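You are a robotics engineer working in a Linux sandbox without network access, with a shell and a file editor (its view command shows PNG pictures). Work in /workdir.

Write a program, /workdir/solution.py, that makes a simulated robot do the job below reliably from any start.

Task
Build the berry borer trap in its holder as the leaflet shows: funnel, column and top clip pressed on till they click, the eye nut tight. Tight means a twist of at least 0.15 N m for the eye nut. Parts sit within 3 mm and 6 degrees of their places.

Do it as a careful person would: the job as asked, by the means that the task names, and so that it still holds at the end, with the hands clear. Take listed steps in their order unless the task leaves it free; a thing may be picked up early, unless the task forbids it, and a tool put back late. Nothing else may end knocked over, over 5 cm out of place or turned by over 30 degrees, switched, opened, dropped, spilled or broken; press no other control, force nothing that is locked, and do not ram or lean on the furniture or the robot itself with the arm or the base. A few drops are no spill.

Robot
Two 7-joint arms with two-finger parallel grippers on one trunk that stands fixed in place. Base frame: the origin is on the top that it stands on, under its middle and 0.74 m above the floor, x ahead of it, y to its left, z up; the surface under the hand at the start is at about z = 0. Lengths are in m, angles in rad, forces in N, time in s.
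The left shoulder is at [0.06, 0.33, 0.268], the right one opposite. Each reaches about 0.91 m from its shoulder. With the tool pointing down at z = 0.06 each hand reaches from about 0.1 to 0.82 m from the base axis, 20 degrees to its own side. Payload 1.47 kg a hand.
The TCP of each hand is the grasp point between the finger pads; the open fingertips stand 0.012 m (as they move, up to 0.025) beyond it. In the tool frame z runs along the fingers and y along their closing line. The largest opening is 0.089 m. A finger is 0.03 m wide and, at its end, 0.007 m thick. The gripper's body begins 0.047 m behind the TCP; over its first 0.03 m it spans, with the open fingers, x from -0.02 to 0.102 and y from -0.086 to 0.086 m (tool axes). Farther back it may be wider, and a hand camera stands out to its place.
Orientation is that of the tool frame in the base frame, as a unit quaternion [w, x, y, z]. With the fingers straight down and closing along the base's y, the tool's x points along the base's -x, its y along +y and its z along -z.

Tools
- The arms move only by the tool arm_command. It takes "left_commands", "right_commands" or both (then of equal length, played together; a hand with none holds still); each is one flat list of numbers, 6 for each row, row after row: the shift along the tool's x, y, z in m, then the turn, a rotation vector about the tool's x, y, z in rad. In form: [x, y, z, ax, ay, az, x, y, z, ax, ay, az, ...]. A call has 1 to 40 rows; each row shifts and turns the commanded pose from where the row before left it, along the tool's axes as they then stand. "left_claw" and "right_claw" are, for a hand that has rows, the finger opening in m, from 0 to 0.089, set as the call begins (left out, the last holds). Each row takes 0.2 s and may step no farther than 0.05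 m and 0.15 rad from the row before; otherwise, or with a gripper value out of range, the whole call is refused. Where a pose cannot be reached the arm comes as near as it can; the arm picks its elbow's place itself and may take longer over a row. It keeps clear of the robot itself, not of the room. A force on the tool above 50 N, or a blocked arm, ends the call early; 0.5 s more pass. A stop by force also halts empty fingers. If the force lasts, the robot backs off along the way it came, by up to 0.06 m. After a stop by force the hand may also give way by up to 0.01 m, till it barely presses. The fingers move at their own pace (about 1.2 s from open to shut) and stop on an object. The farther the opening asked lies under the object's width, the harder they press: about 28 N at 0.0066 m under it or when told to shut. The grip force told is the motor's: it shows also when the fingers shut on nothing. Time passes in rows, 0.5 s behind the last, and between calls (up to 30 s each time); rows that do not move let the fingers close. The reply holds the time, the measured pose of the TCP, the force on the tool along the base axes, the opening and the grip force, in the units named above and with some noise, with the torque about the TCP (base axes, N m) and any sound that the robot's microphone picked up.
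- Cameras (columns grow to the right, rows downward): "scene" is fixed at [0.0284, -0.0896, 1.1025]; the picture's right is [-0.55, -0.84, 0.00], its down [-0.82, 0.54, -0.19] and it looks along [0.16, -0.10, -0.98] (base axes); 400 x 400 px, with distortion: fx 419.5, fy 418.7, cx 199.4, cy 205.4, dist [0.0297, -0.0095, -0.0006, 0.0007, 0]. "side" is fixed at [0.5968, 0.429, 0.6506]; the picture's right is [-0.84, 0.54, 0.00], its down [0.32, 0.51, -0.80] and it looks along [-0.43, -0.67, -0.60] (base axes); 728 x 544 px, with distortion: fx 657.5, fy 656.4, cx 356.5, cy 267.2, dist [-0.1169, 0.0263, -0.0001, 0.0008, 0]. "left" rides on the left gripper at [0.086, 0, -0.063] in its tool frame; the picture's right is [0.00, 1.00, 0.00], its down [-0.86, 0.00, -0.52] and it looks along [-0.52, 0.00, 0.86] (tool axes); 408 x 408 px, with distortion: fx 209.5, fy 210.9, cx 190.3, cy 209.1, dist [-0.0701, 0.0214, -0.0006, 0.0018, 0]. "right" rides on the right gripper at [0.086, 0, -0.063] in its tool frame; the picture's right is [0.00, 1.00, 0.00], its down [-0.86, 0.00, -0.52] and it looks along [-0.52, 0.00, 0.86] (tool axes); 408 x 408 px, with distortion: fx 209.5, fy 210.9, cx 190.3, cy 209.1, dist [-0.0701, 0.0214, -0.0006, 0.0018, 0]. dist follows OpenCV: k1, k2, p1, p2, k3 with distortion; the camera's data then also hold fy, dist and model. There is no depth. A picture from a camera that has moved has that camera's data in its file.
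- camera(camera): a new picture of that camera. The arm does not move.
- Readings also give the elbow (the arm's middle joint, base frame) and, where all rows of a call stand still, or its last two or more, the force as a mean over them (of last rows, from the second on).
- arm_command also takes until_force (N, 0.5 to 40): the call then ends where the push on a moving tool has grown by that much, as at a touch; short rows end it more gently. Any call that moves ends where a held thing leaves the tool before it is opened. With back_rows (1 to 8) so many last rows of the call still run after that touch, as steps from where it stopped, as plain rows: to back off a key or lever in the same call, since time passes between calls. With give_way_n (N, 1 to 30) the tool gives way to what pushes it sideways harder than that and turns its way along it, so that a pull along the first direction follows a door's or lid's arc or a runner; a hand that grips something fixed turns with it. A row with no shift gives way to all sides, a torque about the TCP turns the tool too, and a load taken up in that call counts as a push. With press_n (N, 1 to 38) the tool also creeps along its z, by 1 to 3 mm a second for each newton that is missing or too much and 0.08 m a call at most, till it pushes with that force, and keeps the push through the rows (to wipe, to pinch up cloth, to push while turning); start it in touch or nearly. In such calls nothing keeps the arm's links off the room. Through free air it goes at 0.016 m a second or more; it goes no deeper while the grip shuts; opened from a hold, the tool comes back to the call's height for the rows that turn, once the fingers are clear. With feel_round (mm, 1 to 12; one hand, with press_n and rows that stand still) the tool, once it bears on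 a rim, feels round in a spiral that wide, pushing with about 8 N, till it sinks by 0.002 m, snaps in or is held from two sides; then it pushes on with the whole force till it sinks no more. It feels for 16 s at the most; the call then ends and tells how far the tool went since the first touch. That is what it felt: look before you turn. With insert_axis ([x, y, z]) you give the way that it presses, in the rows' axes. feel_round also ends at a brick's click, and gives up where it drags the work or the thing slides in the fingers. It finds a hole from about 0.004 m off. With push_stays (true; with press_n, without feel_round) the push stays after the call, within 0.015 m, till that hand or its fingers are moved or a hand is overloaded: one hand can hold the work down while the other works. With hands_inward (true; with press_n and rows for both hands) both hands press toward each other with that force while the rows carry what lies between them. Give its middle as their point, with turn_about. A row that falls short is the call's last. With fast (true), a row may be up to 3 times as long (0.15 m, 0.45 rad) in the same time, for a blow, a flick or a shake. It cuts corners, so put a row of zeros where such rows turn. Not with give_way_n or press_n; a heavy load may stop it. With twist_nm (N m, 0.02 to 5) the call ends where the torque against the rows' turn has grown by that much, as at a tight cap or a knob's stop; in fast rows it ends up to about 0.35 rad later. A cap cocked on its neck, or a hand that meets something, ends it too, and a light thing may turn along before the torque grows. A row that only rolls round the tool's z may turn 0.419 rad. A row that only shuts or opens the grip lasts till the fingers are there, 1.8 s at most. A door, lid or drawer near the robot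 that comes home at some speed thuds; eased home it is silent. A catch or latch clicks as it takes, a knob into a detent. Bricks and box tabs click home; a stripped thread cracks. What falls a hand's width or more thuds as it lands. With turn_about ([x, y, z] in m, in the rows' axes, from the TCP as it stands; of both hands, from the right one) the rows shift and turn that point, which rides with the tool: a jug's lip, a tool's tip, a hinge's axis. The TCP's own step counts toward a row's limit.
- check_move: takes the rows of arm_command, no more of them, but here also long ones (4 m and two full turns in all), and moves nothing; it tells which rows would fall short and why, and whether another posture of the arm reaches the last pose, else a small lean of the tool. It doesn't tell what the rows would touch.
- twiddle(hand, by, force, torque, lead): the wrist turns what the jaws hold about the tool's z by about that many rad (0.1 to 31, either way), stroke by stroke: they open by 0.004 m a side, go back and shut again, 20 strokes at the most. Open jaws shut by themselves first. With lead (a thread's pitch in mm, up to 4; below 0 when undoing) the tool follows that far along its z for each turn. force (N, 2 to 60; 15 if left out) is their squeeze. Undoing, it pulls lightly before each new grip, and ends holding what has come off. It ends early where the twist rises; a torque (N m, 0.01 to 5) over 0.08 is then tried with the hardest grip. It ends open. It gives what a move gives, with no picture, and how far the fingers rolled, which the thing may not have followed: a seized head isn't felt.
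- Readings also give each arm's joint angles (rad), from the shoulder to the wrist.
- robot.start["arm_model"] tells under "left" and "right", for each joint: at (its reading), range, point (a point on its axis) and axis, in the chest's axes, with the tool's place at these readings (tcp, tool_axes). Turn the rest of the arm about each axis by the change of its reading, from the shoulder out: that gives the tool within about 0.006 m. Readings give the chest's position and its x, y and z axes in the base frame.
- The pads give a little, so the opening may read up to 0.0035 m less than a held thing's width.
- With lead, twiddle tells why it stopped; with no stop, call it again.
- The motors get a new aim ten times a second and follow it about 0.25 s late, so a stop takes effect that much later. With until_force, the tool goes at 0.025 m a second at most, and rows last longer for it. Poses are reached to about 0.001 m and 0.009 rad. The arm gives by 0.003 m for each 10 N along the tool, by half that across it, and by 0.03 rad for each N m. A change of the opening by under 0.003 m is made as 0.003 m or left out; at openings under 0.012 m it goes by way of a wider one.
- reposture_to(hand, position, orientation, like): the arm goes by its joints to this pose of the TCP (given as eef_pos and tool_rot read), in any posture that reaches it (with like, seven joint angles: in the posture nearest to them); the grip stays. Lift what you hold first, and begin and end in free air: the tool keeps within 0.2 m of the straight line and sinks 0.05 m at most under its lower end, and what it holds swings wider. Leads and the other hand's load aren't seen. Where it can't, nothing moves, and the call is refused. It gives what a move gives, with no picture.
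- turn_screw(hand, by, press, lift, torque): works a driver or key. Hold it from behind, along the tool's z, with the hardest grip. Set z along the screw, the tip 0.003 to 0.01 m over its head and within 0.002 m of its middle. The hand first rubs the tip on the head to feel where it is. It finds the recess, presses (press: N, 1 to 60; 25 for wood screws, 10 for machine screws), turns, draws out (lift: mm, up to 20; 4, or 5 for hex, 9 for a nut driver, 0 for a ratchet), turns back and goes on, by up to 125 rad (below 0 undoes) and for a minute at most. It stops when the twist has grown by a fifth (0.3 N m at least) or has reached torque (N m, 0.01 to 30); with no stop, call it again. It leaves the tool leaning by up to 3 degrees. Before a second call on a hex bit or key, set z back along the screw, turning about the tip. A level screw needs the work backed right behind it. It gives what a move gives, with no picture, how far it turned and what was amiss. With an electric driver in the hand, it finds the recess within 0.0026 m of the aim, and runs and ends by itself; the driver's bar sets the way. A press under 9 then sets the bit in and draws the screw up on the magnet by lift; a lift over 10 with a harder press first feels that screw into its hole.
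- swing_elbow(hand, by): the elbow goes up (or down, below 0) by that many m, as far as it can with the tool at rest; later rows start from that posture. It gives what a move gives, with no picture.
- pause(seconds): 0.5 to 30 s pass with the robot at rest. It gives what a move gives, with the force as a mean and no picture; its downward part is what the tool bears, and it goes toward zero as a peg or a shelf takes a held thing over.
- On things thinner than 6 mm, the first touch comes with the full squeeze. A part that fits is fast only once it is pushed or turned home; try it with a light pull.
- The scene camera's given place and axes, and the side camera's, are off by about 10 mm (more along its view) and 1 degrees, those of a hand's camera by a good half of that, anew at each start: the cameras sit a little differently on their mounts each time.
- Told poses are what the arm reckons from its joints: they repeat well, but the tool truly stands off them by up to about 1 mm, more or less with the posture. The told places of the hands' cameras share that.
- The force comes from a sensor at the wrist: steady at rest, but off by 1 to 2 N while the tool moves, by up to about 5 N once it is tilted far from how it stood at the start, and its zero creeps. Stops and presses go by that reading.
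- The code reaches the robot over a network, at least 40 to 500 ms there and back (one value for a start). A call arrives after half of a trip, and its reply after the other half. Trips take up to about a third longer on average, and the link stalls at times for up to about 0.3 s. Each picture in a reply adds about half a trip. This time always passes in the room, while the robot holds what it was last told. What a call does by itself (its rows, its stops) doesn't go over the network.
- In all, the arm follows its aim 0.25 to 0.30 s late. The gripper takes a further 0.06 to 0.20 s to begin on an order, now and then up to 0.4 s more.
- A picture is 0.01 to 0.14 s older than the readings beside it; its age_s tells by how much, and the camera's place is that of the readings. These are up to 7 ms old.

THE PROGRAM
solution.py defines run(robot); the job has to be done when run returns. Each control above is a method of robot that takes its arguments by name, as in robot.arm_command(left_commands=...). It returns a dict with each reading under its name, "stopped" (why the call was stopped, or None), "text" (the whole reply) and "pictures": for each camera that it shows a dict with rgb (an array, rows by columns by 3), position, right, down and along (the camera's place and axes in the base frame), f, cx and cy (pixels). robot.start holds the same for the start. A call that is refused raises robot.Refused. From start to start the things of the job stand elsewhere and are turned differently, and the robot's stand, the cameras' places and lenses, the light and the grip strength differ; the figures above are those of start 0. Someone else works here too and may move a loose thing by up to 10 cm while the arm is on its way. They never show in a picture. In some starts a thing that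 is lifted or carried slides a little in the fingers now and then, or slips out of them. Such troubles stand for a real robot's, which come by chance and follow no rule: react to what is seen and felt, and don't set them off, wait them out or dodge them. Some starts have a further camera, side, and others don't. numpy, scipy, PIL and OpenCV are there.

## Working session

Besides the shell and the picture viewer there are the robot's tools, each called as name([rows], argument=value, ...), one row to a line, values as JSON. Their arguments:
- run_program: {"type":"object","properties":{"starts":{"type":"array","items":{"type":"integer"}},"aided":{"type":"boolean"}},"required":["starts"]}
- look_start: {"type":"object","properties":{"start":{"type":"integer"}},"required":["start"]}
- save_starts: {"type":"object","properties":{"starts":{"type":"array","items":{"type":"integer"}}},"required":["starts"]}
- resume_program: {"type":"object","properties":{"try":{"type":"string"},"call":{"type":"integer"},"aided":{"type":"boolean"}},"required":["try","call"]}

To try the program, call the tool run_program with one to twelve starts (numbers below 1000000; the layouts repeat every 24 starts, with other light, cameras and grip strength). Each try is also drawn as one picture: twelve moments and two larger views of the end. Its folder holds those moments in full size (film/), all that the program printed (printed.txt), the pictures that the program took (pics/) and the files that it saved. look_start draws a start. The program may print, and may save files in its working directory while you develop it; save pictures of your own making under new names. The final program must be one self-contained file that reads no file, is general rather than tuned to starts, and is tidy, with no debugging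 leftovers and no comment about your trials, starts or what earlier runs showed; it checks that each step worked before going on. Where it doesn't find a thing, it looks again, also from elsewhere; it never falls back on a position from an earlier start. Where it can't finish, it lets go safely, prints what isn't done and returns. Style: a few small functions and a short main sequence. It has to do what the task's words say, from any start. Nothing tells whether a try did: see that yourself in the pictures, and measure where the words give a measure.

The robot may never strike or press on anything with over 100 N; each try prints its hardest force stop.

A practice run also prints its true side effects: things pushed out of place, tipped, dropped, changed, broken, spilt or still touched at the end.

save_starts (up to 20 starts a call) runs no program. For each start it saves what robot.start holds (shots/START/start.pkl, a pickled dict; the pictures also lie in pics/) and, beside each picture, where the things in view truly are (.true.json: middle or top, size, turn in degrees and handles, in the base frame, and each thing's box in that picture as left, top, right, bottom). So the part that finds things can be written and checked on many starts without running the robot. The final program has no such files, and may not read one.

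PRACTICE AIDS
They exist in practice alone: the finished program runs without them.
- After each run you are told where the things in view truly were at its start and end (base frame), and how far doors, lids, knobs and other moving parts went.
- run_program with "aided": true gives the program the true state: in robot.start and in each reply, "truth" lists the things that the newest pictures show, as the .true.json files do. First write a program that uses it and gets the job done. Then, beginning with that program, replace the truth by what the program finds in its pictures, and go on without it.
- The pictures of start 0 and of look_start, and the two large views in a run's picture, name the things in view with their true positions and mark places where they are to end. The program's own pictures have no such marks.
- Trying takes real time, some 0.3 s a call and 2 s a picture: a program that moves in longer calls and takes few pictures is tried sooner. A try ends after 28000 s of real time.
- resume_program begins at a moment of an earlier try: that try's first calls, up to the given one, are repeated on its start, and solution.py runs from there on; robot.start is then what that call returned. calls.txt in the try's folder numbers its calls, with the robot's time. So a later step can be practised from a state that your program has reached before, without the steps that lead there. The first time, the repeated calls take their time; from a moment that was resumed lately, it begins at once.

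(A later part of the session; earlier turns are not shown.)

```bash
cd /workdir; mkdir -p tmp; cat > tmp/mont.py <<'E'
import sys,pickle,numpy as np,cv2,os
def load(s): return pickle.load(open(f'/workdir/shots/{s}/start.pkl','rb'))
if __name__=='__main__':
    for name,ss in (('a',range(0,12)),('b',range(12,24))):
        ims=[]
        for s in ss:
            if not os.path.exists(f'/workdir/shots/{s}/start.pkl'): s+=24
            im=load(s)['pictures']['scene']['rgb'][:,:,::-1].copy()
            cv2.putText(im,str(s),(5,20),0,0.7,(0,255,255),2)
            ims.append(im)
        cv2.imwrite(f'/workdir/tmp/scene_{name}.png',np.vstack([np.hstack(ims[i:i+4]) for i in range(0,12,4)]))
E
python3 tmp/mont.py; python3 - <<'E'
import json,glob,os,pickle
for s in range(40):
    if not os.path.exists(f'/workdir/shots/{s}/start.pkl'): continue
    th={}
    for f in glob.glob(f'/workdir/shots/{s}/pics/*.true.json'):
        for t in json.load(open(f))['things']:
            th[(t['name'],tuple(t['centre']))]=t
    d=pickle.load(open(f'/workdir/shots/{s}/start.pkl','rb'))
    print(s,list(d['pictures']),d['left_eef_pos'],d['right_eef_pos'],d['pictures']['scene']['position'],d['arm_model']['left']['point'][0])
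    if s<26:
      for k,t in sorted(th.items()): print('    ',t['name'],t['centre'],t['size'],t['yaw'],t['tilt'])
E
```

```text
0 ['scene', 'right', 'left', 'side'] [0.3901, -0.0434, 0.3379] [0.1861, -0.7103, 0.3138] [ 0.0284 -0.0896  1.1025] [0.06, 0.33, 0.0]
     catch jar [0.076, -0.177, 0.031] [0.05, 0.05, 0.062] -82.0 0
     eye nut [0.247, -0.065, 0.008] [0.03, 0.022, 0.038] 54.0 110
     leaflet [0.579, -0.318, 0.133] [0.42, 0.193, 0.265] -103.0 0
     lift strainer [0.363, -0.137, 0.039] [0.042, 0.042, 0.078] -136.0 0
     lure vial [0.215, -0.116, 0.026] [0.016, 0.016, 0.052] -127.0 0
     rain roof [0.27, -0.628, 0.016] [0.136, 0.136, 0.031] 155.0 0
     slotted column [0.392, -0.321, 0.018] [0.036, 0.036, 0.085] 104.0 90
     top clip [0.189, -0.304, 0.029] [0.056, 0.056, 0.057] -143.0 0
     trap funnel [0.296, 0.083, 0.038] [0.134, 0.134, 0.076] 99.0 0
     trap vane [0.261, -0.43, 0.04] [0.049, 0.003, 0.072] -92.0 0
     trap vane [0.297, -0.431, 0.04] [0.049, 0.003, 0.072] -92.0 0
     trap vane [0.333, -0.432, 0.04] [0.049, 0.003, 0.072] -92.0 0
     trap vane [0.369, -0.434, 0.04] [0.049, 0.003, 0.072] -92.0 0
1 ['scene', 'right', 'left', 'side'] [0.4624, 0.0235, 0.3454] [0.4389, -0.4208, 0.2666] [-0.0711 -0.135   1.0924] [0.06, 0.33, 0.0]
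     catch jar [0.177, 0.011, 0.031] [0.05, 0.05, 0.062] -22.0 0
     eye nut [0.391, 0.028, 0.008] [0.03, 0.022, 0.038] 109.0 110
     leaflet [0.636, -0.017, 0.133] [0.42, 0.193, 0.265] -79.0 0
     lift strainer [0.057, 0.216, 0.039] [0.042, 0.042, 0.078] 144.0 0
     lure vial [0.241, -0.018, 0.026] [0.016, 0.016, 0.052] 30.0 0
     rain roof [0.307, -0.48, 0.016] [0.136, 0.136, 0.031] 66.0 0
     slotted column [0.444, -0.117, 0.018] [0.036, 0.036, 0.085] 145.0 90
     top clip [0.262, -0.15, 0.029] [0.056, 0.056, 0.057] -2.0 0
     trap funnel [0.387, 0.308, 0.038] [0.134, 0.134, 0.076] -46.0 0
     trap vane [0.307, -0.252, 0.04] [0.049, 0.003, 0.072] -87.0 0
     trap vane [0.343, -0.25, 0.04] [0.049, 0.003, 0.072] -87.0 0
     trap vane [0.379, -0.249, 0.04] [0.049, 0.003, 0.072] -87.0 0
     trap vane [0.415, -0.247, 0.04] [0.049, 0.003, 0.072] -87.0 0
2 ['scene', 'right', 'left', 'side'] [0.4608, -0.0421, 0.2271] [0.3898, -0.5089, 0.2903] [ 0.3229 -0.2526  1.1193] [0.06, 0.33, 0.0]
     catch jar [0.054, 0.123, 0.031] [0.05, 0.05, 0.062] -124.0 0
     eye nut [0.085, 0.03, 0.008] [0.03, 0.022, 0.038] 1.0 110
     leaflet [0.599, -0.317, 0.133] [0.42, 0.193, 0.265] -83.0 0
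     lift strainer [0.231, -0.133, 0.039] [0.042, 0.042, 0.078] -46.0 0
     lure vial [0.222, -0.247, 0.026] [0.016, 0.016, 0.052] 33.0 0
     rain roof [0.307, -0.609, 0.016] [0.136, 0.136, 0.031] 71.0 0
     slotted column [0.386, -0.335, 0.018] [0.036, 0.036, 0.085] -73.0 90
     top clip [0.41, -0.201, 0.029] [0.056, 0.056, 0.057] -16.0 0
     trap funnel [0.374, 0.024, 0.038] [0.134, 0.134, 0.076] -143.0 0
     trap vane [0.271, -0.454, 0.04] [0.049, 0.003, 0.072] -91.0 0
     trap vane [0.307, -0.454, 0.04] [0.049, 0.003, 0.072] -91.0 0
     trap vane [0.343, -0.455, 0.04] [0.049, 0.003, 0.072] -91.0 0
     trap vane [0.379, -0.456, 0.04] [0.049, 0.003, 0.072] -91.0 0
3 ['scene', 'right', 'left', 'side'] [0.4627, -0.0144, 0.2535] [0.3671, -0.5, 0.3139] [0.1787 0.0205 1.4443] [0.06, 0.33, 0.0]
     catch jar [0.135, 0.021, 0.031] [0.05, 0.05, 0.062] -76.0 0
     eye nut [0.42, -0.047, 0.008] [0.03, 0.022, 0.038] -158.0 110
     leaflet [0.605, -0.26, 0.133] [0.42, 0.193, 0.265] -89.0 0
     lift strainer [0.46, 0.141, 0.039] [0.042, 0.042, 0.078] -175.0 0
     lure vial [0.434, -0.115, 0.026] [0.016, 0.016, 0.052] 143.0 0
     rain roof [0.359, -0.606, 0.016] [0.136, 0.136, 0.031] 24.0 0
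     slotted column [0.281, -0.335, 0.018] [0.036, 0.036, 0.085] -177.0 90
     top clip [0.19, -0.444, 0.029] [0.056, 0.056, 0.057] -45.0 0
     trap funnel [0.29, 0.083, 0.038] [0.134, 0.134, 0.076] 123.0 0
     trap vane [0.326, -0.395, 0.04] [0.049, 0.003, 0.072] -85.0 0
     trap vane [0.362, -0.392, 0.04] [0.049, 0.003, 0.072] -85.0 0
     trap vane [0.398, -0.389, 0.04] [0.049, 0.003, 0.072] -85.0 0
     trap vane [0.434, -0.386, 0.04] [0.049, 0.003, 0.072] -85.0 0
5 ['scene', 'right', 'left', 'side'] [0.3866, -0.0643, 0.3395] [0.3597, -0.4056, 0.3265] [ 0.1488 -0.0096  1.1291] [0.06, 0.33, 0.0]
     catch jar [0.19, -0.197, 0.031] [0.05, 0.05, 0.062] -80.0 0
     eye nut [0.401, 0.154, 0.008] [0.03, 0.022, 0.038] -86.0 110
     leaflet [0.612, -0.237, 0.133] [0.42, 0.193, 0.265] -86.0 0
     lift strainer [0.048, -0.189, 0.039] [0.042, 0.042, 0.078] -82.0 0
     lure vial [0.106, -0.489, 0.026] [0.016, 0.016, 0.052] 74.0 0
     rain roof [0.361, -0.666, 0.016] [0.136, 0.136, 0.031] 164.0 0
     slotted column [0.479, -0.356, 0.018] [0.036, 0.036, 0.085] 87.0 90
     top clip [0.296, -0.131, 0.029] [0.056, 0.056, 0.057] -178.0 0
     trap funnel [0.271, 0.038, 0.038] [0.134, 0.134, 0.076] -84.0 0
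     trap vane [0.288, -0.468, 0.04] [0.049, 0.003, 0.072] -90.0 0
     trap vane [0.324, -0.468, 0.04] [0.049, 0.003, 0.072] -90.0 0
     trap vane [0.36, -0.468, 0.04] [0.049, 0.003, 0.072] -90.0 0
     trap vane [0.396, -0.468, 0.04] [0.049, 0.003, 0.072] -90.0 0
6 ['scene', 'right', 'left', 'side'] [0.454, -0.0909, 0.2528] [0.4384, -0.4669, 0.2924] [0.0548 0.0267 1.0649] [0.06, 0.33, 0.0]
     catch jar [0.183, -0.251, 0.031] [0.05, 0.05, 0.062] 171.0 0
     eye nut [0.432, 0.069, 0.008] [0.03, 0.022, 0.038] 37.0 110
     leaflet [0.601, -0.125, 0.133] [0.42, 0.193, 0.265] -101.0 0
     lift strainer [0.349, 0.252, 0.039] [0.042, 0.042, 0.078] -137.0 0
     lure vial [0.171, -0.194, 0.026] [0.016, 0.016, 0.052] -71.0 0
     rain roof [0.203, -0.543, 0.016] [0.136, 0.136, 0.031] 175.0 0
     slotted column [0.386, -0.199, 0.018] [0.036, 0.036, 0.085] 156.0 90
     top clip [0.103, -0.1, 0.029] [0.056, 0.056, 0.057] -48.0 0
     trap funnel [0.201, 0.076, 0.038] [0.134, 0.134, 0.076] -128.0 0
     trap vane [0.245, -0.379, 0.04] [0.049, 0.003, 0.072] -91.0 0
     trap vane [0.281, -0.379, 0.04] [0.049, 0.003, 0.072] -91.0 0
     trap vane [0.317, -0.38, 0.04] [0.049, 0.003, 0.072] -91.0 0
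     trap vane [0.353, -0.381, 0.04] [0.049, 0.003, 0.072] -91.0 0
7 ['scene', 'right', 'left', 'side'] [0.456, 0.0789, 0.2591] [0.4992, -0.3481, 0.2735] [ 0.1361 -0.2368  1.0325] [0.06, 0.33, 0.0]
     catch jar [0.124, -0.118, 0.031] [0.05, 0.05, 0.062] 156.0 0
     eye nut [0.086, 0.067, 0.008] [0.03, 0.022, 0.038] -86.0 110
     leaflet [0.616, -0.065, 0.133] [0.42, 0.193, 0.265] -79.0 0
     lift strainer [0.397, -0.086, 0.039] [0.042, 0.042, 0.078] 30.0 0
     lure vial [0.169, -0.053, 0.026] [0.016, 0.016, 0.052] 99.0 0
     rain roof [0.3, -0.366, 0.016] [0.136, 0.136, 0.031] 55.0 0
     slotted column [0.404, 0.191, 0.018] [0.036, 0.036, 0.085] 68.0 90
     top clip [0.158, -0.223, 0.029] [0.056, 0.056, 0.057] 47.0 0
     trap funnel [0.269, 0.106, 0.038] [0.134, 0.134, 0.076] 118.0 0
     trap vane [0.309, -0.225, 0.04] [0.049, 0.003, 0.072] -85.0 0
     trap vane [0.345, -0.222, 0.04] [0.049, 0.003, 0.072] -85.0 0
     trap vane [0.381, -0.219, 0.04] [0.049, 0.003, 0.072] -85.0 0
     trap vane [0.417, -0.216, 0.04] [0.049, 0.003, 0.072] -85.0 0
8 ['scene', 'right', 'left', 'side'] [0.3903, -0.0307, 0.2949] [0.3872, -0.4304, 0.3191] [0.2755 0.035  1.4984] [0.06, 0.33, 0.0]
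     catch jar [0.159, -0.126, 0.031] [0.05, 0.05, 0.062] -108.0 0
     eye nut [-0.008, -0.216, 0.008] [0.03, 0.022, 0.038] 96.0 110
     leaflet [0.55, 0.035, 0.133] [0.42, 0.193, 0.265] -37.0 0
     lift strainer [-0.006, 0.178, 0.039] [0.042, 0.042, 0.078] 160.0 0
     lure vial [0.097, -0.067, 0.026] [0.016, 0.016, 0.052] 56.0 0
     rain roof [0.609, -0.349, 0.016] [0.136, 0.136, 0.031] -151.0 0
     slotted column [0.228, -0.409, 0.018] [0.036, 0.036, 0.085] 76.0 90
     top clip [0.354, -0.215, 0.029] [0.056, 0.056, 0.057] 73.0 0
     trap funnel [0.124, 0.095, 0.038] [0.134, 0.134, 0.076] -72.0 0
     trap vane [0.434, -0.274, 0.04] [0.049, 0.003, 0.072] -39.0 0
     trap vane [0.456, -0.246, 0.04] [0.049, 0.003, 0.072] -39.0 0
     trap vane [0.479, -0.218, 0.04] [0.049, 0.003, 0.072] -39.0 0
     trap vane [0.502, -0.19, 0.04] [0.049, 0.003, 0.072] -39.0 0
9 ['scene', 'right', 'left', 'side'] [0.4629, -0.0141, 0.349] [0.4128, -0.4903, 0.2599] [0.0507 0.0131 1.1408] [0.06, 0.33, 0.0]
     catch jar [0.16, -0.209, 0.031] [0.05, 0.05, 0.062] 161.0 0
     eye nut [0.153, -0.096, 0.008] [0.03, 0.022, 0.038] -79.0 110
     leaflet [0.606, -0.247, 0.133] [0.42, 0.193, 0.265] -96.0 0
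     lift strainer [0.324, 0.231, 0.039] [0.042, 0.042, 0.078] 172.0 0
     lure vial [0.427, -0.49, 0.026] [0.016, 0.016, 0.052] -141.0 0
     rain roof [0.384, -0.645, 0.016] [0.136, 0.136, 0.031] -171.0 0
     slotted column [0.407, -0.281, 0.018] [0.036, 0.036, 0.085] 77.0 90
     top clip [0.339, -0.015, 0.029] [0.056, 0.056, 0.057] -35.0 0
     trap funnel [0.208, 0.04, 0.038] [0.134, 0.134, 0.076] -82.0 0
     trap vane [0.272, -0.409, 0.04] [0.049, 0.003, 0.072] -89.0 0
     trap vane [0.308, -0.408, 0.04] [0.049, 0.003, 0.072] -89.0 0
     trap vane [0.344, -0.407, 0.04] [0.049, 0.003, 0.072] -89.0 0
     trap vane [0.38, -0.407, 0.04] [0.049, 0.003, 0.072] -89.0 0
10 ['scene', 'right', 'left', 'side'] [0.5307, -0.0064, 0.2822] [0.3728, -0.5215, 0.3122] [ 0.307  -0.2455  1.1291] [0.06, 0.33, 0.0]
     catch jar [0.227, -0.034, 0.031] [0.05, 0.05, 0.062] 130.0 0
     eye nut [0.028, 0.077, 0.008] [0.03, 0.022, 0.038] 0.0 110
     leaflet [0.544, -0.179, 0.133] [0.42, 0.193, 0.265] -84.0 0
     lift strainer [0.25, -0.311, 0.039] [0.042, 0.042, 0.078] 85.0 0
     lure vial [0.163, -0.575, 0.026] [0.016, 0.016, 0.052] -48.0 0
     rain roof [0.473, -0.501, 0.016] [0.136, 0.136, 0.031] -82.0 0
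     slotted column [0.371, -0.222, 0.018] [0.036, 0.036, 0.085] -179.0 90
     top clip [0.129, -0.076, 0.029] [0.056, 0.056, 0.057] 109.0 0
     trap funnel [0.243, 0.094, 0.038] [0.134, 0.134, 0.076] 87.0 0
     trap vane [0.243, -0.395, 0.04] [0.049, 0.003, 0.072] -89.0 0
     trap vane [0.279, -0.394, 0.04] [0.049, 0.003, 0.072] -89.0 0
     trap vane [0.315, -0.393, 0.04] [0.049, 0.003, 0.072] -89.0 0
     trap vane [0.351, -0.392, 0.04] [0.049, 0.003, 0.072] -89.0 0
11 ['scene', 'right', 'left', 'side'] [0.4624, 0.0068, 0.3515] [0.4195, -0.4844, 0.3007] [-0.0749 -0.0417  1.0773] [0.06, 0.33, 0.0]
     catch jar [0.442, -0.101, 0.031] [0.05, 0.05, 0.062] -88.0 0
     eye nut [0.415, 0.283, 0.008] [0.03, 0.022, 0.038] -11.0 110
     leaflet [0.667, -0.193, 0.133] [0.42, 0.193, 0.265] -72.0 0
     lift strainer [0.169, -0.273, 0.039] [0.042, 0.042, 0.078] -102.0 0
     lure vial [0.207, -0.209, 0.026] [0.016, 0.016, 0.052] -48.0 0
     rain roof [0.42, -0.542, 0.016] [0.136, 0.136, 0.031] -112.0 0
     slotted column [0.465, 0.0, 0.018] [0.036, 0.036, 0.085] 91.0 90
     top clip [0.124, -0.121, 0.029] [0.056, 0.056, 0.057] -113.0 0
     trap funnel [0.325, 0.1, 0.038] [0.134, 0.134, 0.076] -110.0 0
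     trap vane [0.341, -0.378, 0.04] [0.049, 0.003, 0.072] -84.0 0
     trap vane [0.377, -0.374, 0.04] [0.049, 0.003, 0.072] -84.0 0
     trap vane [0.413, -0.37, 0.04] [0.049, 0.003, 0.072] -84.0 0
     trap vane [0.449, -0.366, 0.04] [0.049, 0.003, 0.072] -84.0 0
12 ['scene', 'right', 'left', 'side'] [0.3864, -0.0663, 0.3357] [0.6654, -0.33, 0.2162] [ 0.1103 -0.7591  1.3736] [0.06, 0.33, 0.0]
     catch jar [0.252, -0.399, 0.031] [0.05, 0.05, 0.062] -25.0 0
     eye nut [0.064, -0.123, 0.008] [0.03, 0.022, 0.038] 102.0 110
     leaflet [0.462, 0.057, 0.133] [0.42, 0.193, 0.265] -41.0 0
     lift strainer [-0.051, -0.082, 0.039] [0.042, 0.042, 0.078] 120.0 0
     lure vial [0.382, -0.322, 0.026] [0.016, 0.016, 0.052] -44.0 0
     rain roof [0.565, -0.603, 0.016] [0.136, 0.136, 0.031] -39.0 0
     slotted column [0.371, -0.496, 0.018] [0.036, 0.036, 0.085] 120.0 90
     top clip [0.467, -0.196, 0.029] [0.056, 0.056, 0.057] 134.0 0
     trap funnel [0.225, -0.064, 0.038] [0.134, 0.134, 0.076] 71.0 0
     trap vane [0.462, -0.382, 0.04] [0.049, 0.003, 0.072] -44.0 0
     trap vane [0.487, -0.356, 0.04] [0.049, 0.003, 0.072] -44.0 0
     trap vane [0.512, -0.33, 0.04] [0.049, 0.003, 0.072] -44.0 0
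     trap vane [0.537, -0.305, 0.04] [0.049, 0.003, 0.072] -44.0 0
13 ['scene', 'right', 'left', 'side'] [0.4609, 0.0408, 0.2271] [0.3858, -0.3134, 0.3013] [-0.0211  0.0167  1.0365] [0.06, 0.33, 0.0]
     catch jar [0.356, -0.125, 0.031] [0.05, 0.05, 0.062] -83.0 0
     eye nut [0.344, 0.254, 0.008] [0.03, 0.022, 0.038] 133.0 110
     leaflet [0.572, 0.09, 0.133] [0.42, 0.193, 0.265] -85.0 0
     lift strainer [0.377, 0.156, 0.039] [0.042, 0.042, 0.078] -170.0 0
     lure vial [0.371, -0.032, 0.026] [0.016, 0.016, 0.052] -67.0 0
     rain roof [0.357, -0.426, 0.016] [0.136, 0.136, 0.031] 176.0 0
     slotted column [0.359, 0.048, 0.018] [0.036, 0.036, 0.085] 108.0 90
     top clip [0.059, -0.159, 0.029] [0.056, 0.056, 0.057] 135.0 0
     trap funnel [0.161, 0.107, 0.038] [0.134, 0.134, 0.076] 62.0 0
     trap vane [0.238, -0.235, 0.04] [0.049, 0.003, 0.072] -94.0 0
     trap vane [0.274, -0.238, 0.04] [0.049, 0.003, 0.072] -94.0 0
     trap vane [0.31, -0.24, 0.04] [0.049, 0.003, 0.072] -94.0 0
     trap vane [0.346, -0.243, 0.04] [0.049, 0.003, 0.072] -94.0 0
14 ['scene', 'right', 'left', 'side'] [0.4566, -0.0738, 0.2273] [0.394, -0.5057, 0.3245] [-0.0449 -0.0448  1.1505] [0.06, 0.33, 0.0]
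     catch jar [0.428, -0.114, 0.031] [0.05, 0.05, 0.062] 58.0 0
     eye nut [0.124, -0.054, 0.008] [0.03, 0.022, 0.038] -86.0 110
     leaflet [0.606, -0.188, 0.133] [0.42, 0.193, 0.265] -89.0 0
     lift strainer [0.197, 0.153, 0.039] [0.042, 0.042, 0.078] -118.0 0
     lure vial [0.087, -0.188, 0.026] [0.016, 0.016, 0.052] -90.0 0
     rain roof [0.535, -0.538, 0.016] [0.136, 0.136, 0.031] -100.0 0
     slotted column [0.362, -0.271, 0.018] [0.036, 0.036, 0.085] -149.0 90
     top clip [0.427, -0.357, 0.029] [0.056, 0.056, 0.057] -66.0 0
     trap funnel [0.277, -0.083, 0.038] [0.134, 0.134, 0.076] 171.0 0
     trap vane [0.273, -0.444, 0.04] [0.049, 0.003, 0.072] -86.0 0
     trap vane [0.308, -0.441, 0.04] [0.049, 0.003, 0.072] -86.0 0
     trap vane [0.344, -0.439, 0.04] [0.049, 0.003, 0.072] -86.0 0
     trap vane [0.38, -0.436, 0.04] [0.049, 0.003, 0.072] -86.0 0
15 ['scene', 'right', 'left', 'side'] [0.3891, -0.0454, 0.3346] [0.4348, -0.4652, 0.3343] [0.0066 0.0326 0.9962] [0.06, 0.33, 0.0]
     catch jar [0.332, -0.027, 0.031] [0.05, 0.05, 0.062] -110.0 0
     eye nut [0.229, -0.047, 0.008] [0.03, 0.022, 0.038] 156.0 110
     leaflet [0.588, -0.158, 0.133] [0.42, 0.193, 0.265] -84.0 0
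     lift strainer [0.196, 0.026, 0.039] [0.042, 0.042, 0.078] 171.0 0
     lure vial [0.388, -0.24, 0.026] [0.016, 0.016, 0.052] -129.0 0
     rain roof [0.259, -0.554, 0.016] [0.136, 0.136, 0.031] -10.0 0
     slotted column [0.404, -0.508, 0.018] [0.036, 0.036, 0.085] -162.0 90
     top clip [0.124, -0.094, 0.029] [0.056, 0.056, 0.057] -157.0 0
     trap funnel [0.34, 0.127, 0.038] [0.134, 0.134, 0.076] -92.0 0
     trap vane [0.256, -0.404, 0.04] [0.049, 0.003, 0.072] -90.0 0
     trap vane [0.292, -0.404, 0.04] [0.049, 0.003, 0.072] -90.0 0
     trap vane [0.328, -0.404, 0.04] [0.049, 0.003, 0.072] -90.0 0
     trap vane [0.364, -0.404, 0.04] [0.049, 0.003, 0.072] -90.0 0
16 ['scene', 'right', 'left', 'side'] [0.4622, -0.0228, 0.3414] [0.3692, -0.4197, 0.3095] [ 0.3229 -0.0201  1.0508] [0.06, 0.33, 0.0]
     catch jar [0.339, -0.053, 0.031] [0.05, 0.05, 0.062] 170.0 0
     eye nut [0.298, 0.075, 0.008] [0.03, 0.022, 0.038] -37.0 110
     leaflet [0.599, -0.229, 0.133] [0.42, 0.193, 0.265] -78.0 0
     lift strainer [0.39, -0.21, 0.039] [0.042, 0.042, 0.078] 120.0 0
     lure vial [0.379, -0.139, 0.026] [0.016, 0.016, 0.052] -85.0 0
     rain roof [0.272, -0.656, 0.016] [0.136, 0.136, 0.031] -37.0 0
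     slotted column [0.152, -0.236, 0.018] [0.036, 0.036, 0.085] -49.0 90
     top clip [0.233, -0.086, 0.029] [0.056, 0.056, 0.057] 115.0 0
     trap funnel [0.137, 0.046, 0.038] [0.134, 0.134, 0.076] 6.0 0
     trap vane [0.289, -0.444, 0.04] [0.049, 0.003, 0.072] -87.0 0
     trap vane [0.325, -0.442, 0.04] [0.049, 0.003, 0.072] -87.0 0
     trap vane [0.361, -0.441, 0.04] [0.049, 0.003, 0.072] -87.0 0
     trap vane [0.397, -0.439, 0.04] [0.049, 0.003, 0.072] -87.0 0
17 ['scene', 'right', 'left', 'side'] [0.4625, -0.0197, 0.3409] [0.4365, -0.4752, 0.3214] [0.0375 0.0641 1.0255] [0.06, 0.33, 0.0]
     catch jar [0.376, 0.128, 0.031] [0.05, 0.05, 0.062] -146.0 0
     eye nut [0.353, 0.211, 0.008] [0.03, 0.022, 0.038] 96.0 110
     leaflet [0.57, -0.098, 0.133] [0.42, 0.193, 0.265] -83.0 0
     lift strainer [0.326, -0.05, 0.039] [0.042, 0.042, 0.078] -96.0 0
     lure vial [0.193, -0.087, 0.026] [0.016, 0.016, 0.052] -66.0 0
     rain roof [0.111, -0.501, 0.016] [0.136, 0.136, 0.031] 23.0 0
     slotted column [0.328, -0.28, 0.018] [0.036, 0.036, 0.085] 116.0 90
     top clip [0.251, -0.002, 0.029] [0.056, 0.056, 0.057] 163.0 0
     trap funnel [0.135, 0.122, 0.038] [0.134, 0.134, 0.076] -97.0 0
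     trap vane [0.243, -0.387, 0.04] [0.049, 0.003, 0.072] -93.0 0
     trap vane [0.279, -0.389, 0.04] [0.049, 0.003, 0.072] -93.0 0
     trap vane [0.315, -0.39, 0.04] [0.049, 0.003, 0.072] -93.0 0
     trap vane [0.351, -0.392, 0.04] [0.049, 0.003, 0.072] -93.0 0
18 ['scene', 'right', 'left', 'side'] [0.4581, -0.0593, 0.2274] [0.3614, -0.3402, 0.3268] [-0.0289 -0.1939  1.0455] [0.06, 0.33, 0.0]
     catch jar [0.134, -0.077, 0.031] [0.05, 0.05, 0.062] 42.0 0
     eye nut [0.318, 0.022, 0.008] [0.03, 0.022, 0.038] 70.0 110
     leaflet [0.569, 0.046, 0.133] [0.42, 0.193, 0.265] -93.0 0
     lift strainer [0.297, 0.131, 0.039] [0.042, 0.042, 0.078] -10.0 0
     lure vial [0.374, -0.073, 0.026] [0.016, 0.016, 0.052] -30.0 0
     rain roof [0.219, -0.431, 0.016] [0.136, 0.136, 0.031] -114.0 0
     slotted column [0.511, -0.269, 0.018] [0.036, 0.036, 0.085] 115.0 90
     top clip [0.242, -0.179, 0.029] [0.056, 0.056, 0.057] -163.0 0
     trap funnel [0.074, 0.149, 0.038] [0.134, 0.134, 0.076] 10.0 0
     trap vane [0.27, -0.287, 0.04] [0.049, 0.003, 0.072] -88.0 0
     trap vane [0.306, -0.286, 0.04] [0.049, 0.003, 0.072] -88.0 0
     trap vane [0.342, -0.285, 0.04] [0.049, 0.003, 0.072] -88.0 0
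     trap vane [0.378, -0.284, 0.04] [0.049, 0.003, 0.072] -88.0 0
19 ['scene', 'right', 'left', 'side'] [0.3908, -0.0308, 0.3223] [0.3925, -0.4249, 0.3437] [ 0.6302 -0.2855  1.0448] [0.06, 0.33, 0.0]
     catch jar [0.423, -0.217, 0.031] [0.05, 0.05, 0.062] -54.0 0
     eye nut [0.356, -0.047, 0.008] [0.03, 0.022, 0.038] -60.0 110
     leaflet [0.524, 0.063, 0.133] [0.42, 0.193, 0.265] -40.0 0
     lift strainer [0.141, -0.089, 0.039] [0.042, 0.042, 0.078] -77.0 0
     lure vial [0.57, -0.159, 0.026] [0.016, 0.016, 0.052] 142.0 0
     rain roof [0.433, -0.41, 0.016] [0.136, 0.136, 0.031] 28.0 0
     slotted column [0.472, -0.116, 0.018] [0.036, 0.036, 0.085] 20.0 90
     top clip [0.691, -0.337, 0.029] [0.056, 0.056, 0.057] -160.0 0
     trap funnel [0.07, 0.126, 0.038] [0.134, 0.134, 0.076] 125.0 0
     trap vane [0.496, -0.304, 0.04] [0.049, 0.003, 0.072] -39.0 0
     trap vane [0.518, -0.275, 0.04] [0.049, 0.003, 0.072] -39.0 0
     trap vane [0.541, -0.247, 0.04] [0.049, 0.003, 0.072] -39.0 0
     trap vane [0.564, -0.219, 0.04] [0.049, 0.003, 0.072] -39.0 0
20 ['scene', 'right', 'left', 'side'] [0.4626, -0.0087, 0.3285] [0.1867, -0.7101, 0.3147] [ 0.098  -0.3428  1.0829] [0.06, 0.33, 0.0]
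     catch jar [0.202, -0.062, 0.031] [0.05, 0.05, 0.062] 160.0 0
     eye nut [0.402, -0.066, 0.008] [0.03, 0.022, 0.038] 70.0 110
     leaflet [0.626, -0.335, 0.133] [0.42, 0.193, 0.265] -86.0 0
     lift strainer [0.447, -0.28, 0.039] [0.042, 0.042, 0.078] -103.0 0
     lure vial [0.356, -0.251, 0.026] [0.016, 0.016, 0.052] -158.0 0
     rain roof [0.268, -0.636, 0.016] [0.136, 0.136, 0.031] -87.0 0
     slotted column [0.422, -0.149, 0.018] [0.036, 0.036, 0.085] 25.0 90
     top clip [0.412, -0.355, 0.029] [0.056, 0.056, 0.057] -22.0 0
     trap funnel [0.324, 0.086, 0.038] [0.134, 0.134, 0.076] -83.0 0
     trap vane [0.273, -0.467, 0.04] [0.049, 0.003, 0.072] -92.0 0
     trap vane [0.309, -0.469, 0.04] [0.049, 0.003, 0.072] -92.0 0
     trap vane [0.345, -0.47, 0.04] [0.049, 0.003, 0.072] -92.0 0
     trap vane [0.381, -0.471, 0.04] [0.049, 0.003, 0.072] -92.0 0
21 ['scene', 'right', 'left', 'side'] [0.4557, 0.0805, 0.258] [0.3768, -0.2687, 0.3046] [ 0.5812 -0.5132  1.4084] [0.06, 0.33, 0.0]
     catch jar [0.404, -0.216, 0.031] [0.05, 0.05, 0.062] 92.0 0
     eye nut [0.049, -0.192, 0.008] [0.03, 0.022, 0.038] 8.0 110
     leaflet [0.624, 0.211, 0.133] [0.42, 0.193, 0.265] -11.0 0
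     lift strainer [0.215, -0.078, 0.039] [0.042, 0.042, 0.078] 106.0 0
     lure vial [0.38, -0.043, 0.026] [0.016, 0.016, 0.052] 167.0 0
     rain roof [0.868, -0.231, 0.016] [0.136, 0.136, 0.031] -103.0 0
     slotted column [0.7, -0.186, 0.018] [0.036, 0.036, 0.085] -20.0 90
     top clip [0.42, -0.141, 0.029] [0.056, 0.056, 0.057] -92.0 0
     trap funnel [0.265, 0.169, 0.038] [0.134, 0.134, 0.076] 79.0 0
     trap vane [0.71, -0.064, 0.04] [0.049, 0.003, 0.072] -3.0 0
     trap vane [0.712, -0.028, 0.04] [0.049, 0.003, 0.072] -3.0 0
     trap vane [0.714, 0.008, 0.04] [0.049, 0.003, 0.072] -3.0 0
     trap vane [0.716, 0.044, 0.04] [0.049, 0.003, 0.072] -3.0 0
22 ['scene', 'right', 'left', 'side'] [0.4605, -0.0451, 0.2272] [0.3609, -0.5294, 0.3407] [-0.0029  0.1279  1.4325] [0.06, 0.33, 0.0]
     catch jar [0.128, -0.036, 0.031] [0.05, 0.05, 0.062] 60.0 0
     eye nut [0.314, 0.049, 0.008] [0.03, 0.022, 0.038] -87.0 110
     leaflet [0.559, -0.022, 0.133] [0.42, 0.193, 0.265] -68.0 0
     lift strainer [0.247, -0.038, 0.039] [0.042, 0.042, 0.078] 142.0 0
     lure vial [0.189, -0.28, 0.026] [0.016, 0.016, 0.052] -90.0 0
     rain roof [0.512, -0.432, 0.016] [0.136, 0.136, 0.031] -3.0 0
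     slotted column [0.359, -0.225, 0.018] [0.036, 0.036, 0.085] -69.0 90
     top clip [0.208, -0.487, 0.029] [0.056, 0.056, 0.057] -29.0 0
     trap funnel [0.191, 0.122, 0.038] [0.134, 0.134, 0.076] 11.0 0
     trap vane [0.276, -0.362, 0.04] [0.049, 0.003, 0.072] -83.0 0
     trap vane [0.311, -0.357, 0.04] [0.049, 0.003, 0.072] -83.0 0
     trap vane [0.347, -0.353, 0.04] [0.049, 0.003, 0.072] -83.0 0
     trap vane [0.383, -0.349, 0.04] [0.049, 0.003, 0.072] -83.0 0
23 ['scene', 'right', 'left', 'side'] [0.4619, -0.0339, 0.2271] [0.3811, -0.384, 0.2964] [ 0.2461 -0.1418  1.1025] [0.06, 0.33, 0.0]
     catch jar [0.089, 0.05, 0.031] [0.05, 0.05, 0.062] 160.0 0
     eye nut [0.193, 0.069, 0.008] [0.03, 0.022, 0.038] -90.0 110
     leaflet [0.593, -0.091, 0.133] [0.42, 0.193, 0.265] -99.0 0
     lift strainer [0.102, -0.182, 0.039] [0.042, 0.042, 0.078] 14.0 0
     lure vial [0.244, -0.06, 0.026] [0.016, 0.016, 0.052] 163.0 0
     rain roof [0.29, -0.555, 0.016] [0.136, 0.136, 0.031] -96.0 0
     slotted column [0.401, -0.065, 0.018] [0.036, 0.036, 0.085] 83.0 90
     top clip [0.372, -0.247, 0.029] [0.056, 0.056, 0.057] -34.0 0
     trap funnel [0.338, 0.111, 0.038] [0.134, 0.134, 0.076] -79.0 0
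     trap vane [0.279, -0.355, 0.04] [0.049, 0.003, 0.072] -86.0 0
     trap vane [0.315, -0.353, 0.04] [0.049, 0.003, 0.072] -86.0 0
     trap vane [0.351, -0.351, 0.04] [0.049, 0.003, 0.072] -86.0 0
     trap vane [0.387, -0.348, 0.04] [0.049, 0.003, 0.072] -86.0 0
24 ['scene', 'right', 'left', 'side'] [0.4606, -0.0455, 0.2272] [0.3501, -0.5037, 0.2608] [ 0.0603 -0.0367  1.0946] [0.06, 0.33, 0.0]
     catch jar [0.076, -0.177, 0.031] [0.05, 0.05, 0.062] -82.0 0
     eye nut [0.247, -0.065, 0.008] [0.03, 0.022, 0.038] 54.0 110
     leaflet [0.579, -0.318, 0.133] [0.42, 0.193, 0.265] -103.0 0
     lift strainer [0.364, -0.137, 0.039] [0.042, 0.042, 0.078] -136.0 0
     lure vial [0.215, -0.116, 0.026] [0.016, 0.016, 0.052] -127.0 0
     rain roof [0.27, -0.628, 0.016] [0.136, 0.136, 0.031] 155.0 0
     slotted column [0.392, -0.321, 0.018] [0.036, 0.036, 0.085] 104.0 90
     top clip [0.189, -0.304, 0.029] [0.056, 0.056, 0.057] -142.0 0
     trap funnel [0.296, 0.083, 0.038] [0.134, 0.134, 0.076] 99.0 0
     trap vane [0.261, -0.43, 0.04] [0.049, 0.003, 0.072] -92.0 0
     trap vane [0.297, -0.431, 0.04] [0.049, 0.003, 0.072] -92.0 0
     trap vane [0.333, -0.432, 0.04] [0.049, 0.003, 0.072] -92.0 0
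     trap vane [0.369, -0.434, 0.04] [0.049, 0.003, 0.072] -92.0 0
25 ['scene', 'right', 'left', 'side'] [0.4539, 0.0908, 0.2572] [0.3879, -0.252, 0.2777] [-0.0096 -0.1695  1.1094] [0.06, 0.33, 0.0]
     catch jar [0.177, 0.011, 0.031] [0.05, 0.05, 0.062] -22.0 0
     eye nut [0.391, 0.028, 0.008] [0.03, 0.022, 0.038] 109.0 110
     leaflet [0.636, -0.017, 0.133] [0.42, 0.193, 0.265] -79.0 0
     lift strainer [0.057, 0.216, 0.039] [0.042, 0.042, 0.078] 144.0 0
     lure vial [0.241, -0.018, 0.026] [0.016, 0.016, 0.052] 30.0 0
     rain roof [0.307, -0.48, 0.016] [0.136, 0.136, 0.031] 66.0 0
     slotted column [0.444, -0.117, 0.018] [0.036, 0.036, 0.085] 145.0 90
     top clip [0.262, -0.15, 0.029] [0.056, 0.056, 0.057] -2.0 0
     trap funnel [0.387, 0.308, 0.038] [0.134, 0.134, 0.076] -46.0 0
     trap vane [0.307, -0.252, 0.04] [0.049, 0.003, 0.072] -87.0 0
     trap vane [0.343, -0.25, 0.04] [0.049, 0.003, 0.072] -87.0 0
     trap vane [0.379, -0.249, 0.04] [0.049, 0.003, 0.072] -87.0 0
     trap vane [0.415, -0.247, 0.04] [0.049, 0.003, 0.072] -87.0 0
26 ['scene', 'right', 'left', 'side'] [0.4618, -0.0262, 0.318] [0.3809, -0.5153, 0.335] [-0.01    0.0056  1.0774] [0.06, 0.33, 0.0]
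27 ['scene', 'right', 'left', 'side'] [0.4574, -0.0686, 0.2277] [0.3495, -0.5369, 0.3308] [ 0.0369 -0.0801  1.0917] [0.06, 0.33, 0.0]
28 ['scene', 'right', 'left', 'side'] [0.4627, -0.0116, 0.3457] [0.5497, -0.3301, 0.2163] [-0.0788 -0.187   1.0941] [0.06, 0.33, 0.0]
29 ['scene', 'right', 'left', 'side'] [0.4616, -0.0325, 0.3058] [0.3819, -0.5329, 0.3223] [ 0.3697 -0.0038  1.1107] [0.06, 0.33, 0.0]
30 ['scene', 'right', 'left', 'side'] [0.4623, -0.0217, 0.3452] [0.4353, -0.4704, 0.3045] [ 0.0518 -0.067   1.0797] [0.06, 0.33, 0.0]
31 ['scene', 'right', 'left', 'side'] [0.3757, 0.1111, 0.3181] [0.4731, -0.3568, 0.2527] [-0.1055 -0.173   0.9825] [0.06, 0.33, 0.0]
32 ['scene', 'right', 'left', 'side'] [0.4611, -0.0341, 0.2269] [0.4284, -0.4944, 0.3503] [ 0.3384 -0.5062  1.1412] [0.06, 0.33, 0.0]
33 ['scene', 'right', 'left', 'side'] [0.4561, -0.0807, 0.2802] [0.338, -0.4715, 0.3496] [ 0.3401 -0.3008  1.1773] [0.06, 0.33, 0.0]
34 ['scene', 'right', 'left', 'side'] [0.4624, -0.0137, 0.2488] [0.4124, -0.4907, 0.2477] [ 0.4046 -0.2032  1.1142] [0.06, 0.33, 0.0]
35 ['scene', 'right', 'left', 'side'] [0.462, -0.0224, 0.3179] [0.3594, -0.4778, 0.354] [-0.013   0.004   1.0912] [0.06, 0.33, 0.0]
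37 ['scene', 'right', 'left', 'side'] [0.3872, 0.0584, 0.2895] [0.3744, -0.2722, 0.3099] [-0.0027  0.0852  1.0299] [0.06, 0.33, 0.0]
38 ['scene', 'right', 'left', 'side'] [0.5051, -0.0426, 0.2595] [0.3618, -0.4908, 0.3565] [0.0393 0.0521 1.1462] [0.06, 0.33, 0.0]
39 ['scene', 'right', 'left', 'side'] [0.3894, -0.0418, 0.3142] [0.1863, -0.71, 0.2865] [ 0.286  -0.6122  1.0189] [0.06, 0.33, 0.0]
```

View /workdir/tmp/scene_a.png

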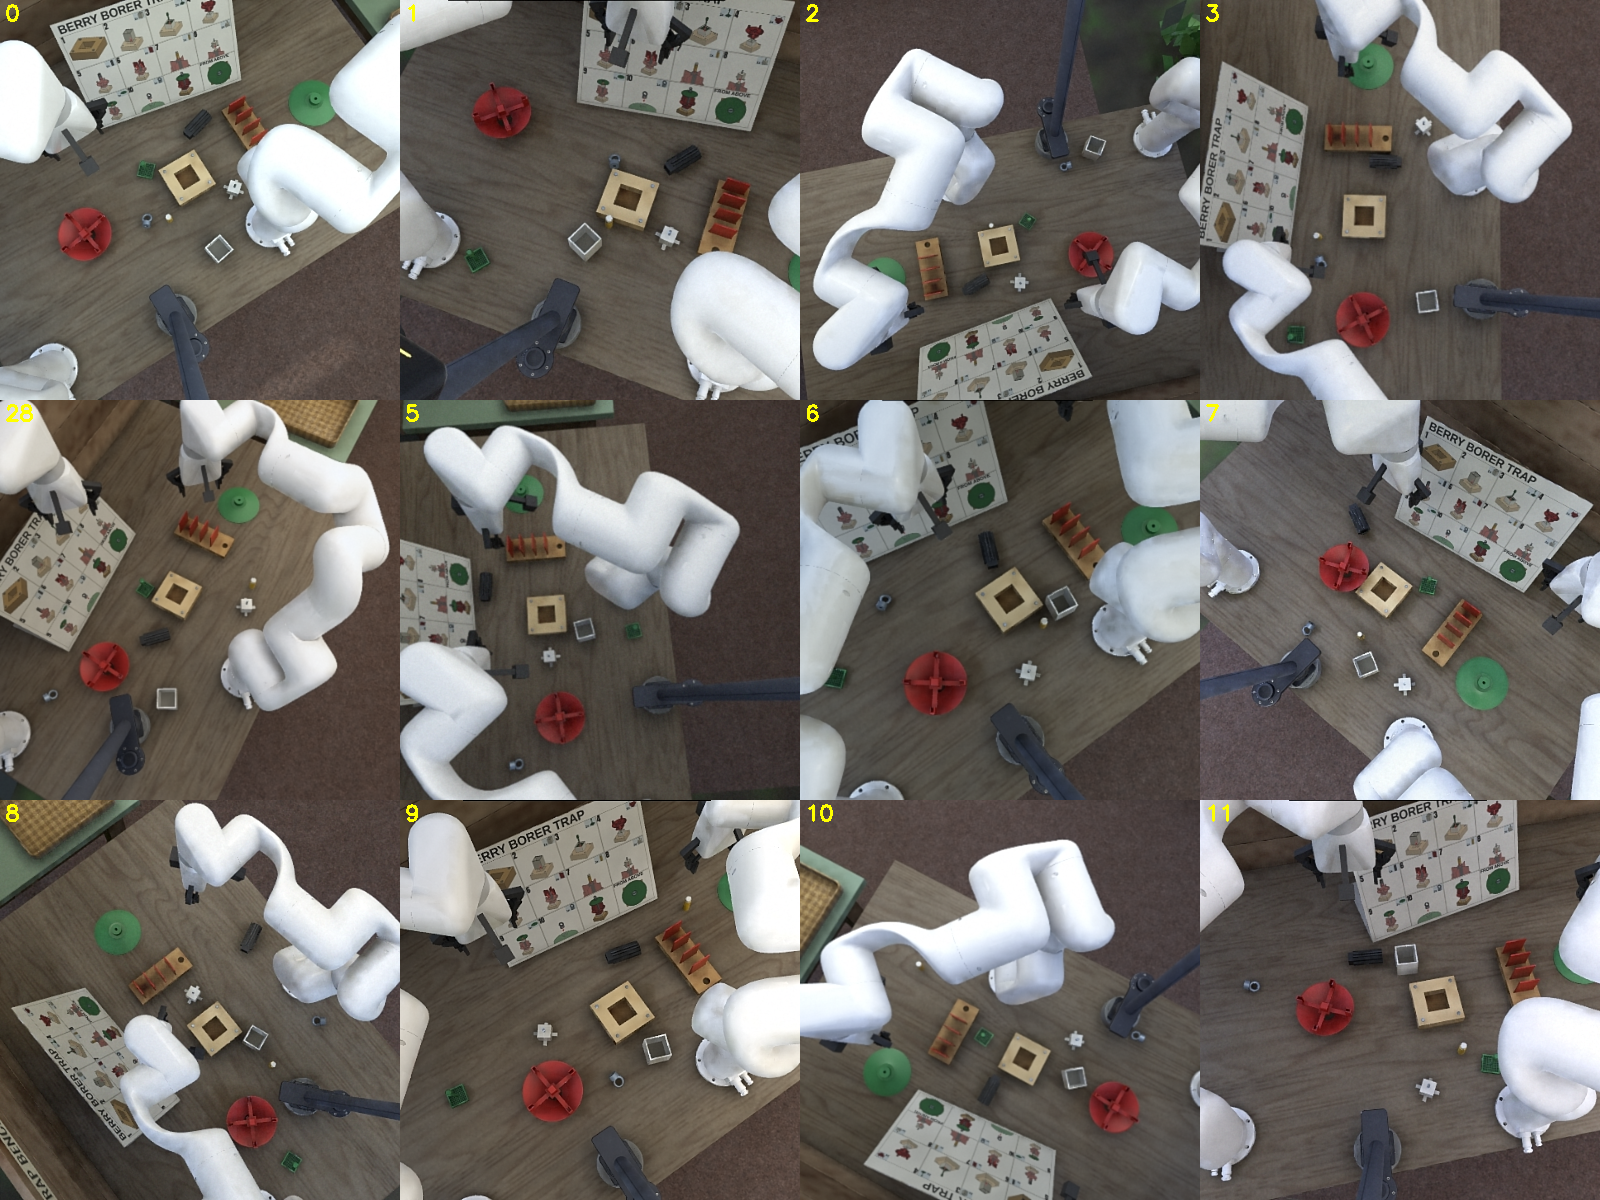

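View /workdir/tmp/scene_b.png

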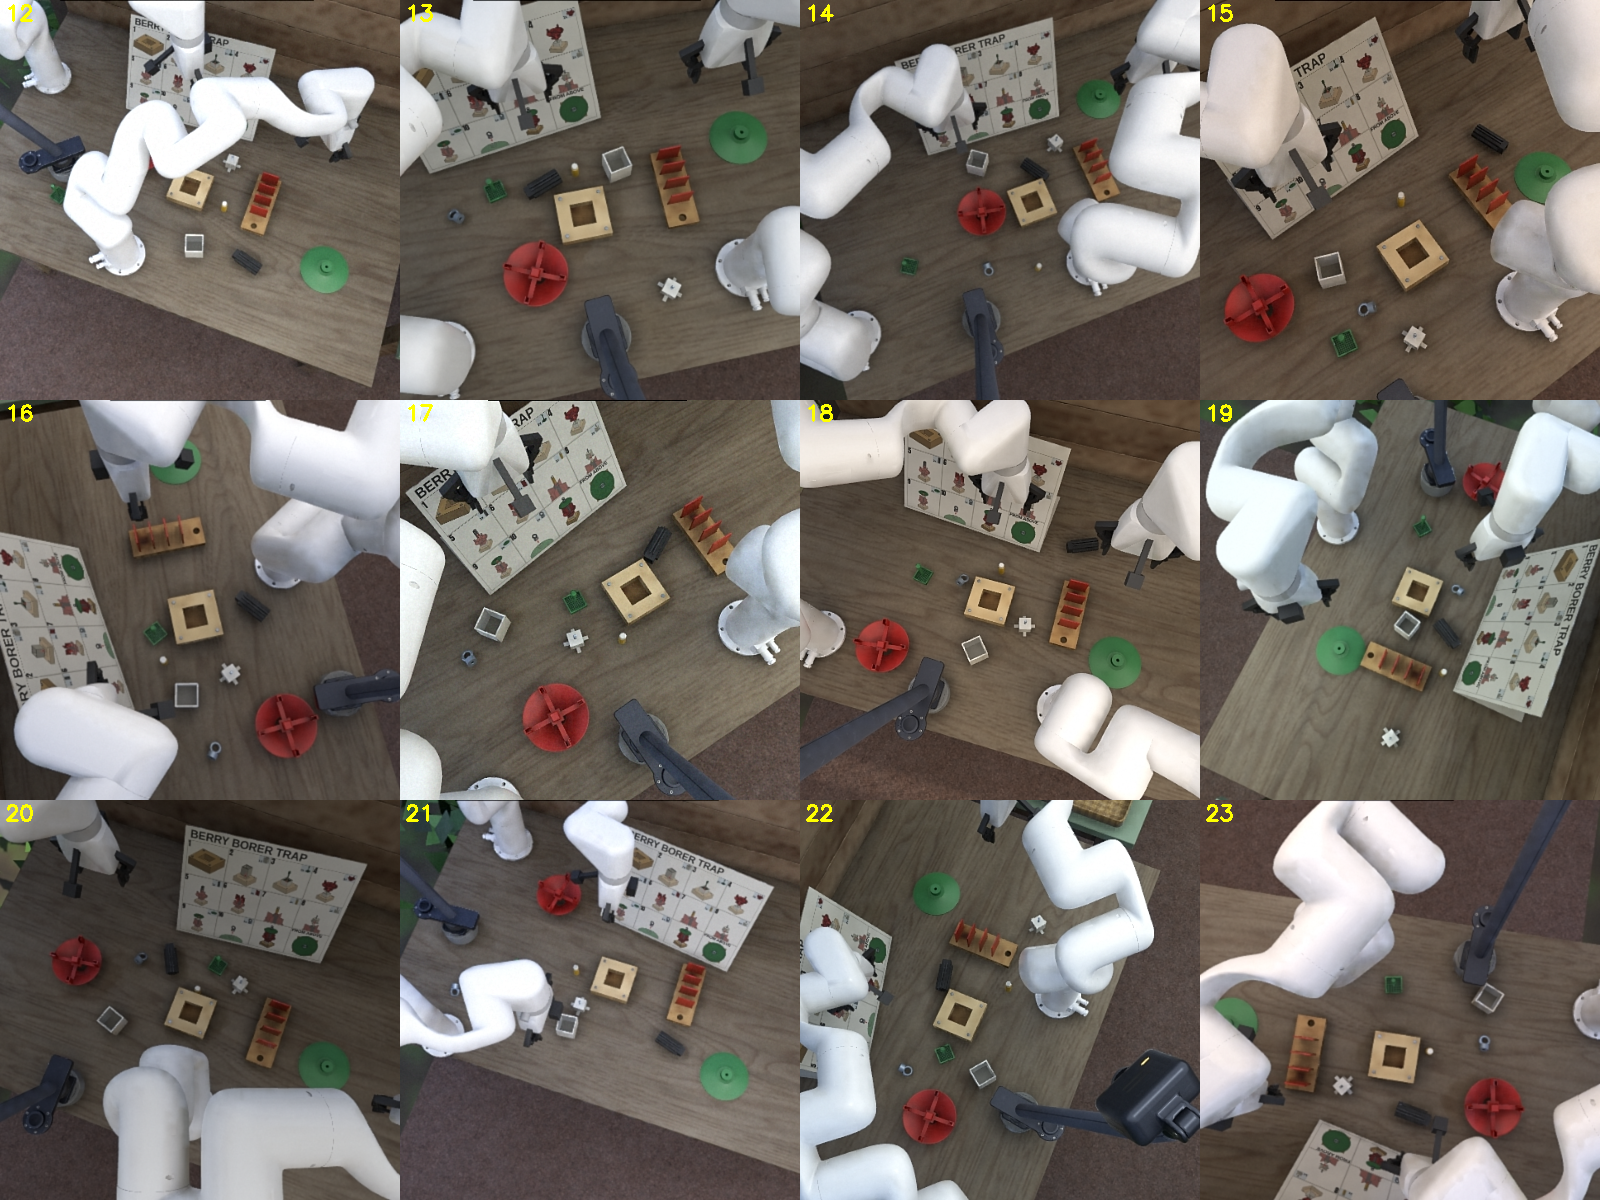

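```bash
cd /workdir; mkdir -p dev; cat > dev/lib0.py <<'E'
import numpy as np, cv2, pickle, time
from scipy.spatial.transform import Rotation as Rot

def qmat(q): return Rot.from_quat([q[1],q[2],q[3],q[0]]).as_matrix()
def matq(R):
    x,y,z,w=Rot.from_matrix(R).as_quat(); return [float(w),float(x),float(y),float(z)]
def rv(v): return Rot.from_rotvec(v).as_matrix()
def unit(v): v=np.array(v,float); return v/np.linalg.norm(v)
def down(yaw): 
    return rv([0,0,yaw])@np.diag([-1.,1,-1])
CAM_P=np.array([0.086,0,-0.063])
CAM_R=np.array([[0,1,0],[-0.856,0,-0.517],[-0.517,0,0.856]]).T

class Bot:
    def __init__(s,robot):
        s.r=robot; s.last=robot.start; s.n=0; s.log=[]
    def pose(s,h): return np.array(s.last[h+'_eef_pos']),qmat(s.last[h+'_tool_rot'])
    def call(s,name,**kw):
        s.last=getattr(s.r,name)(**kw); return s.last
    def rows(s,h,p,R,step=0.04,turn=0.13):
        p0,R0=s.pose(h)
        w=Rot.from_matrix(R0.T@R).as_rotvec()
        n=max(1,int(np.ceil(max(np.linalg.norm(p-p0)/step,np.linalg.norm(w)/turn))))
        out=[]
        for i in range(n):
            Ri=R0@rv(w*i/n)
            out.append(list(Ri.T@(p-p0)/n)+list(w/n))
        return out
    def move(s,h,p,R=None,claw=None,step=0.04,turn=0.13,**kw):
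        if R is None: R=s.pose(h)[1]
        rows=s.rows(h,np.array(p,float),R,step,turn)
        for i in range(0,len(rows),40):
            a={h+'_commands':[float(x) for r in rows[i:i+40] for x in r]}
            if claw is not None: a[h+'_claw']=claw
            s.call('arm_command',**a,**kw)
        return s.last
    def snap(s,h,tag=''):
        r=s.call('camera',camera=h)
        s.log.append((tag,h,{k:v for k,v in r.items()}))
        return r['pictures'][h]
    def save(s):
        pickle.dump(s.log,open('log.pkl','wb'))
    def look(s,h,target,dirn,dist,xhint):
        a=unit(dirn); 
        d=np.array(xhint,float); d=unit(d-a*(d@a)); r=np.cross(d,a)
        Rc=np.stack([r,d,a],1); R=Rc@CAM_R.T
        R=Rot.from_matrix(R).as_matrix()
        p=np.array(target)-a*dist-R@CAM_P
        return p,R
E
cat > dev/ex1.py <<'E'
def run(robot):
    b=Bot(robot)
    print(robot.start.keys())
    c=np.array([0.579,-0.318,0.133]); yaw=np.radians(-103)
    ex=np.array([np.cos(yaw),np.sin(yaw),0]); ey=np.array([-np.sin(yaw),np.cos(yaw),0])
    t=np.radians(60); up=ey*np.cos(t)+np.array([0,0,1])*np.sin(t); n=np.cross(ex,up)
    c=c-ey*0.02
    r=b.move('left',[0.35,0.25,0.35],down(0))
    print(r['text']); print(r.keys(), list(r['pictures']))
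    b.move('right',[0.33,-0.45,0.35],down(0))
    for u,v,d in [(0,0.0,0.26),(0.15,0.06,0.15),(0.05,0.06,0.15),(-0.05,0.06,0.15),(-0.15,0.06,0.15),(-0.15,-0.03,0.15),(-0.05,-0.03,0.15),(0.05,-0.03,0.15),(0.15,-0.03,0.15)]:
        dirn=unit(-n+np.array([0,0,-0.25]))
        p,R=b.look('right',c+ex*u+up*v,dirn,d,[0,0,1])
        r=b.move('right',p,R)
        print(p, r['right_eef_pos'], r['stopped'], r['right_joint angles'], list(r['pictures']))
        b.snap('right')
    b.save()
E
cat dev/lib0.py dev/ex1.py > solution.py
```

```text
(no output)
```

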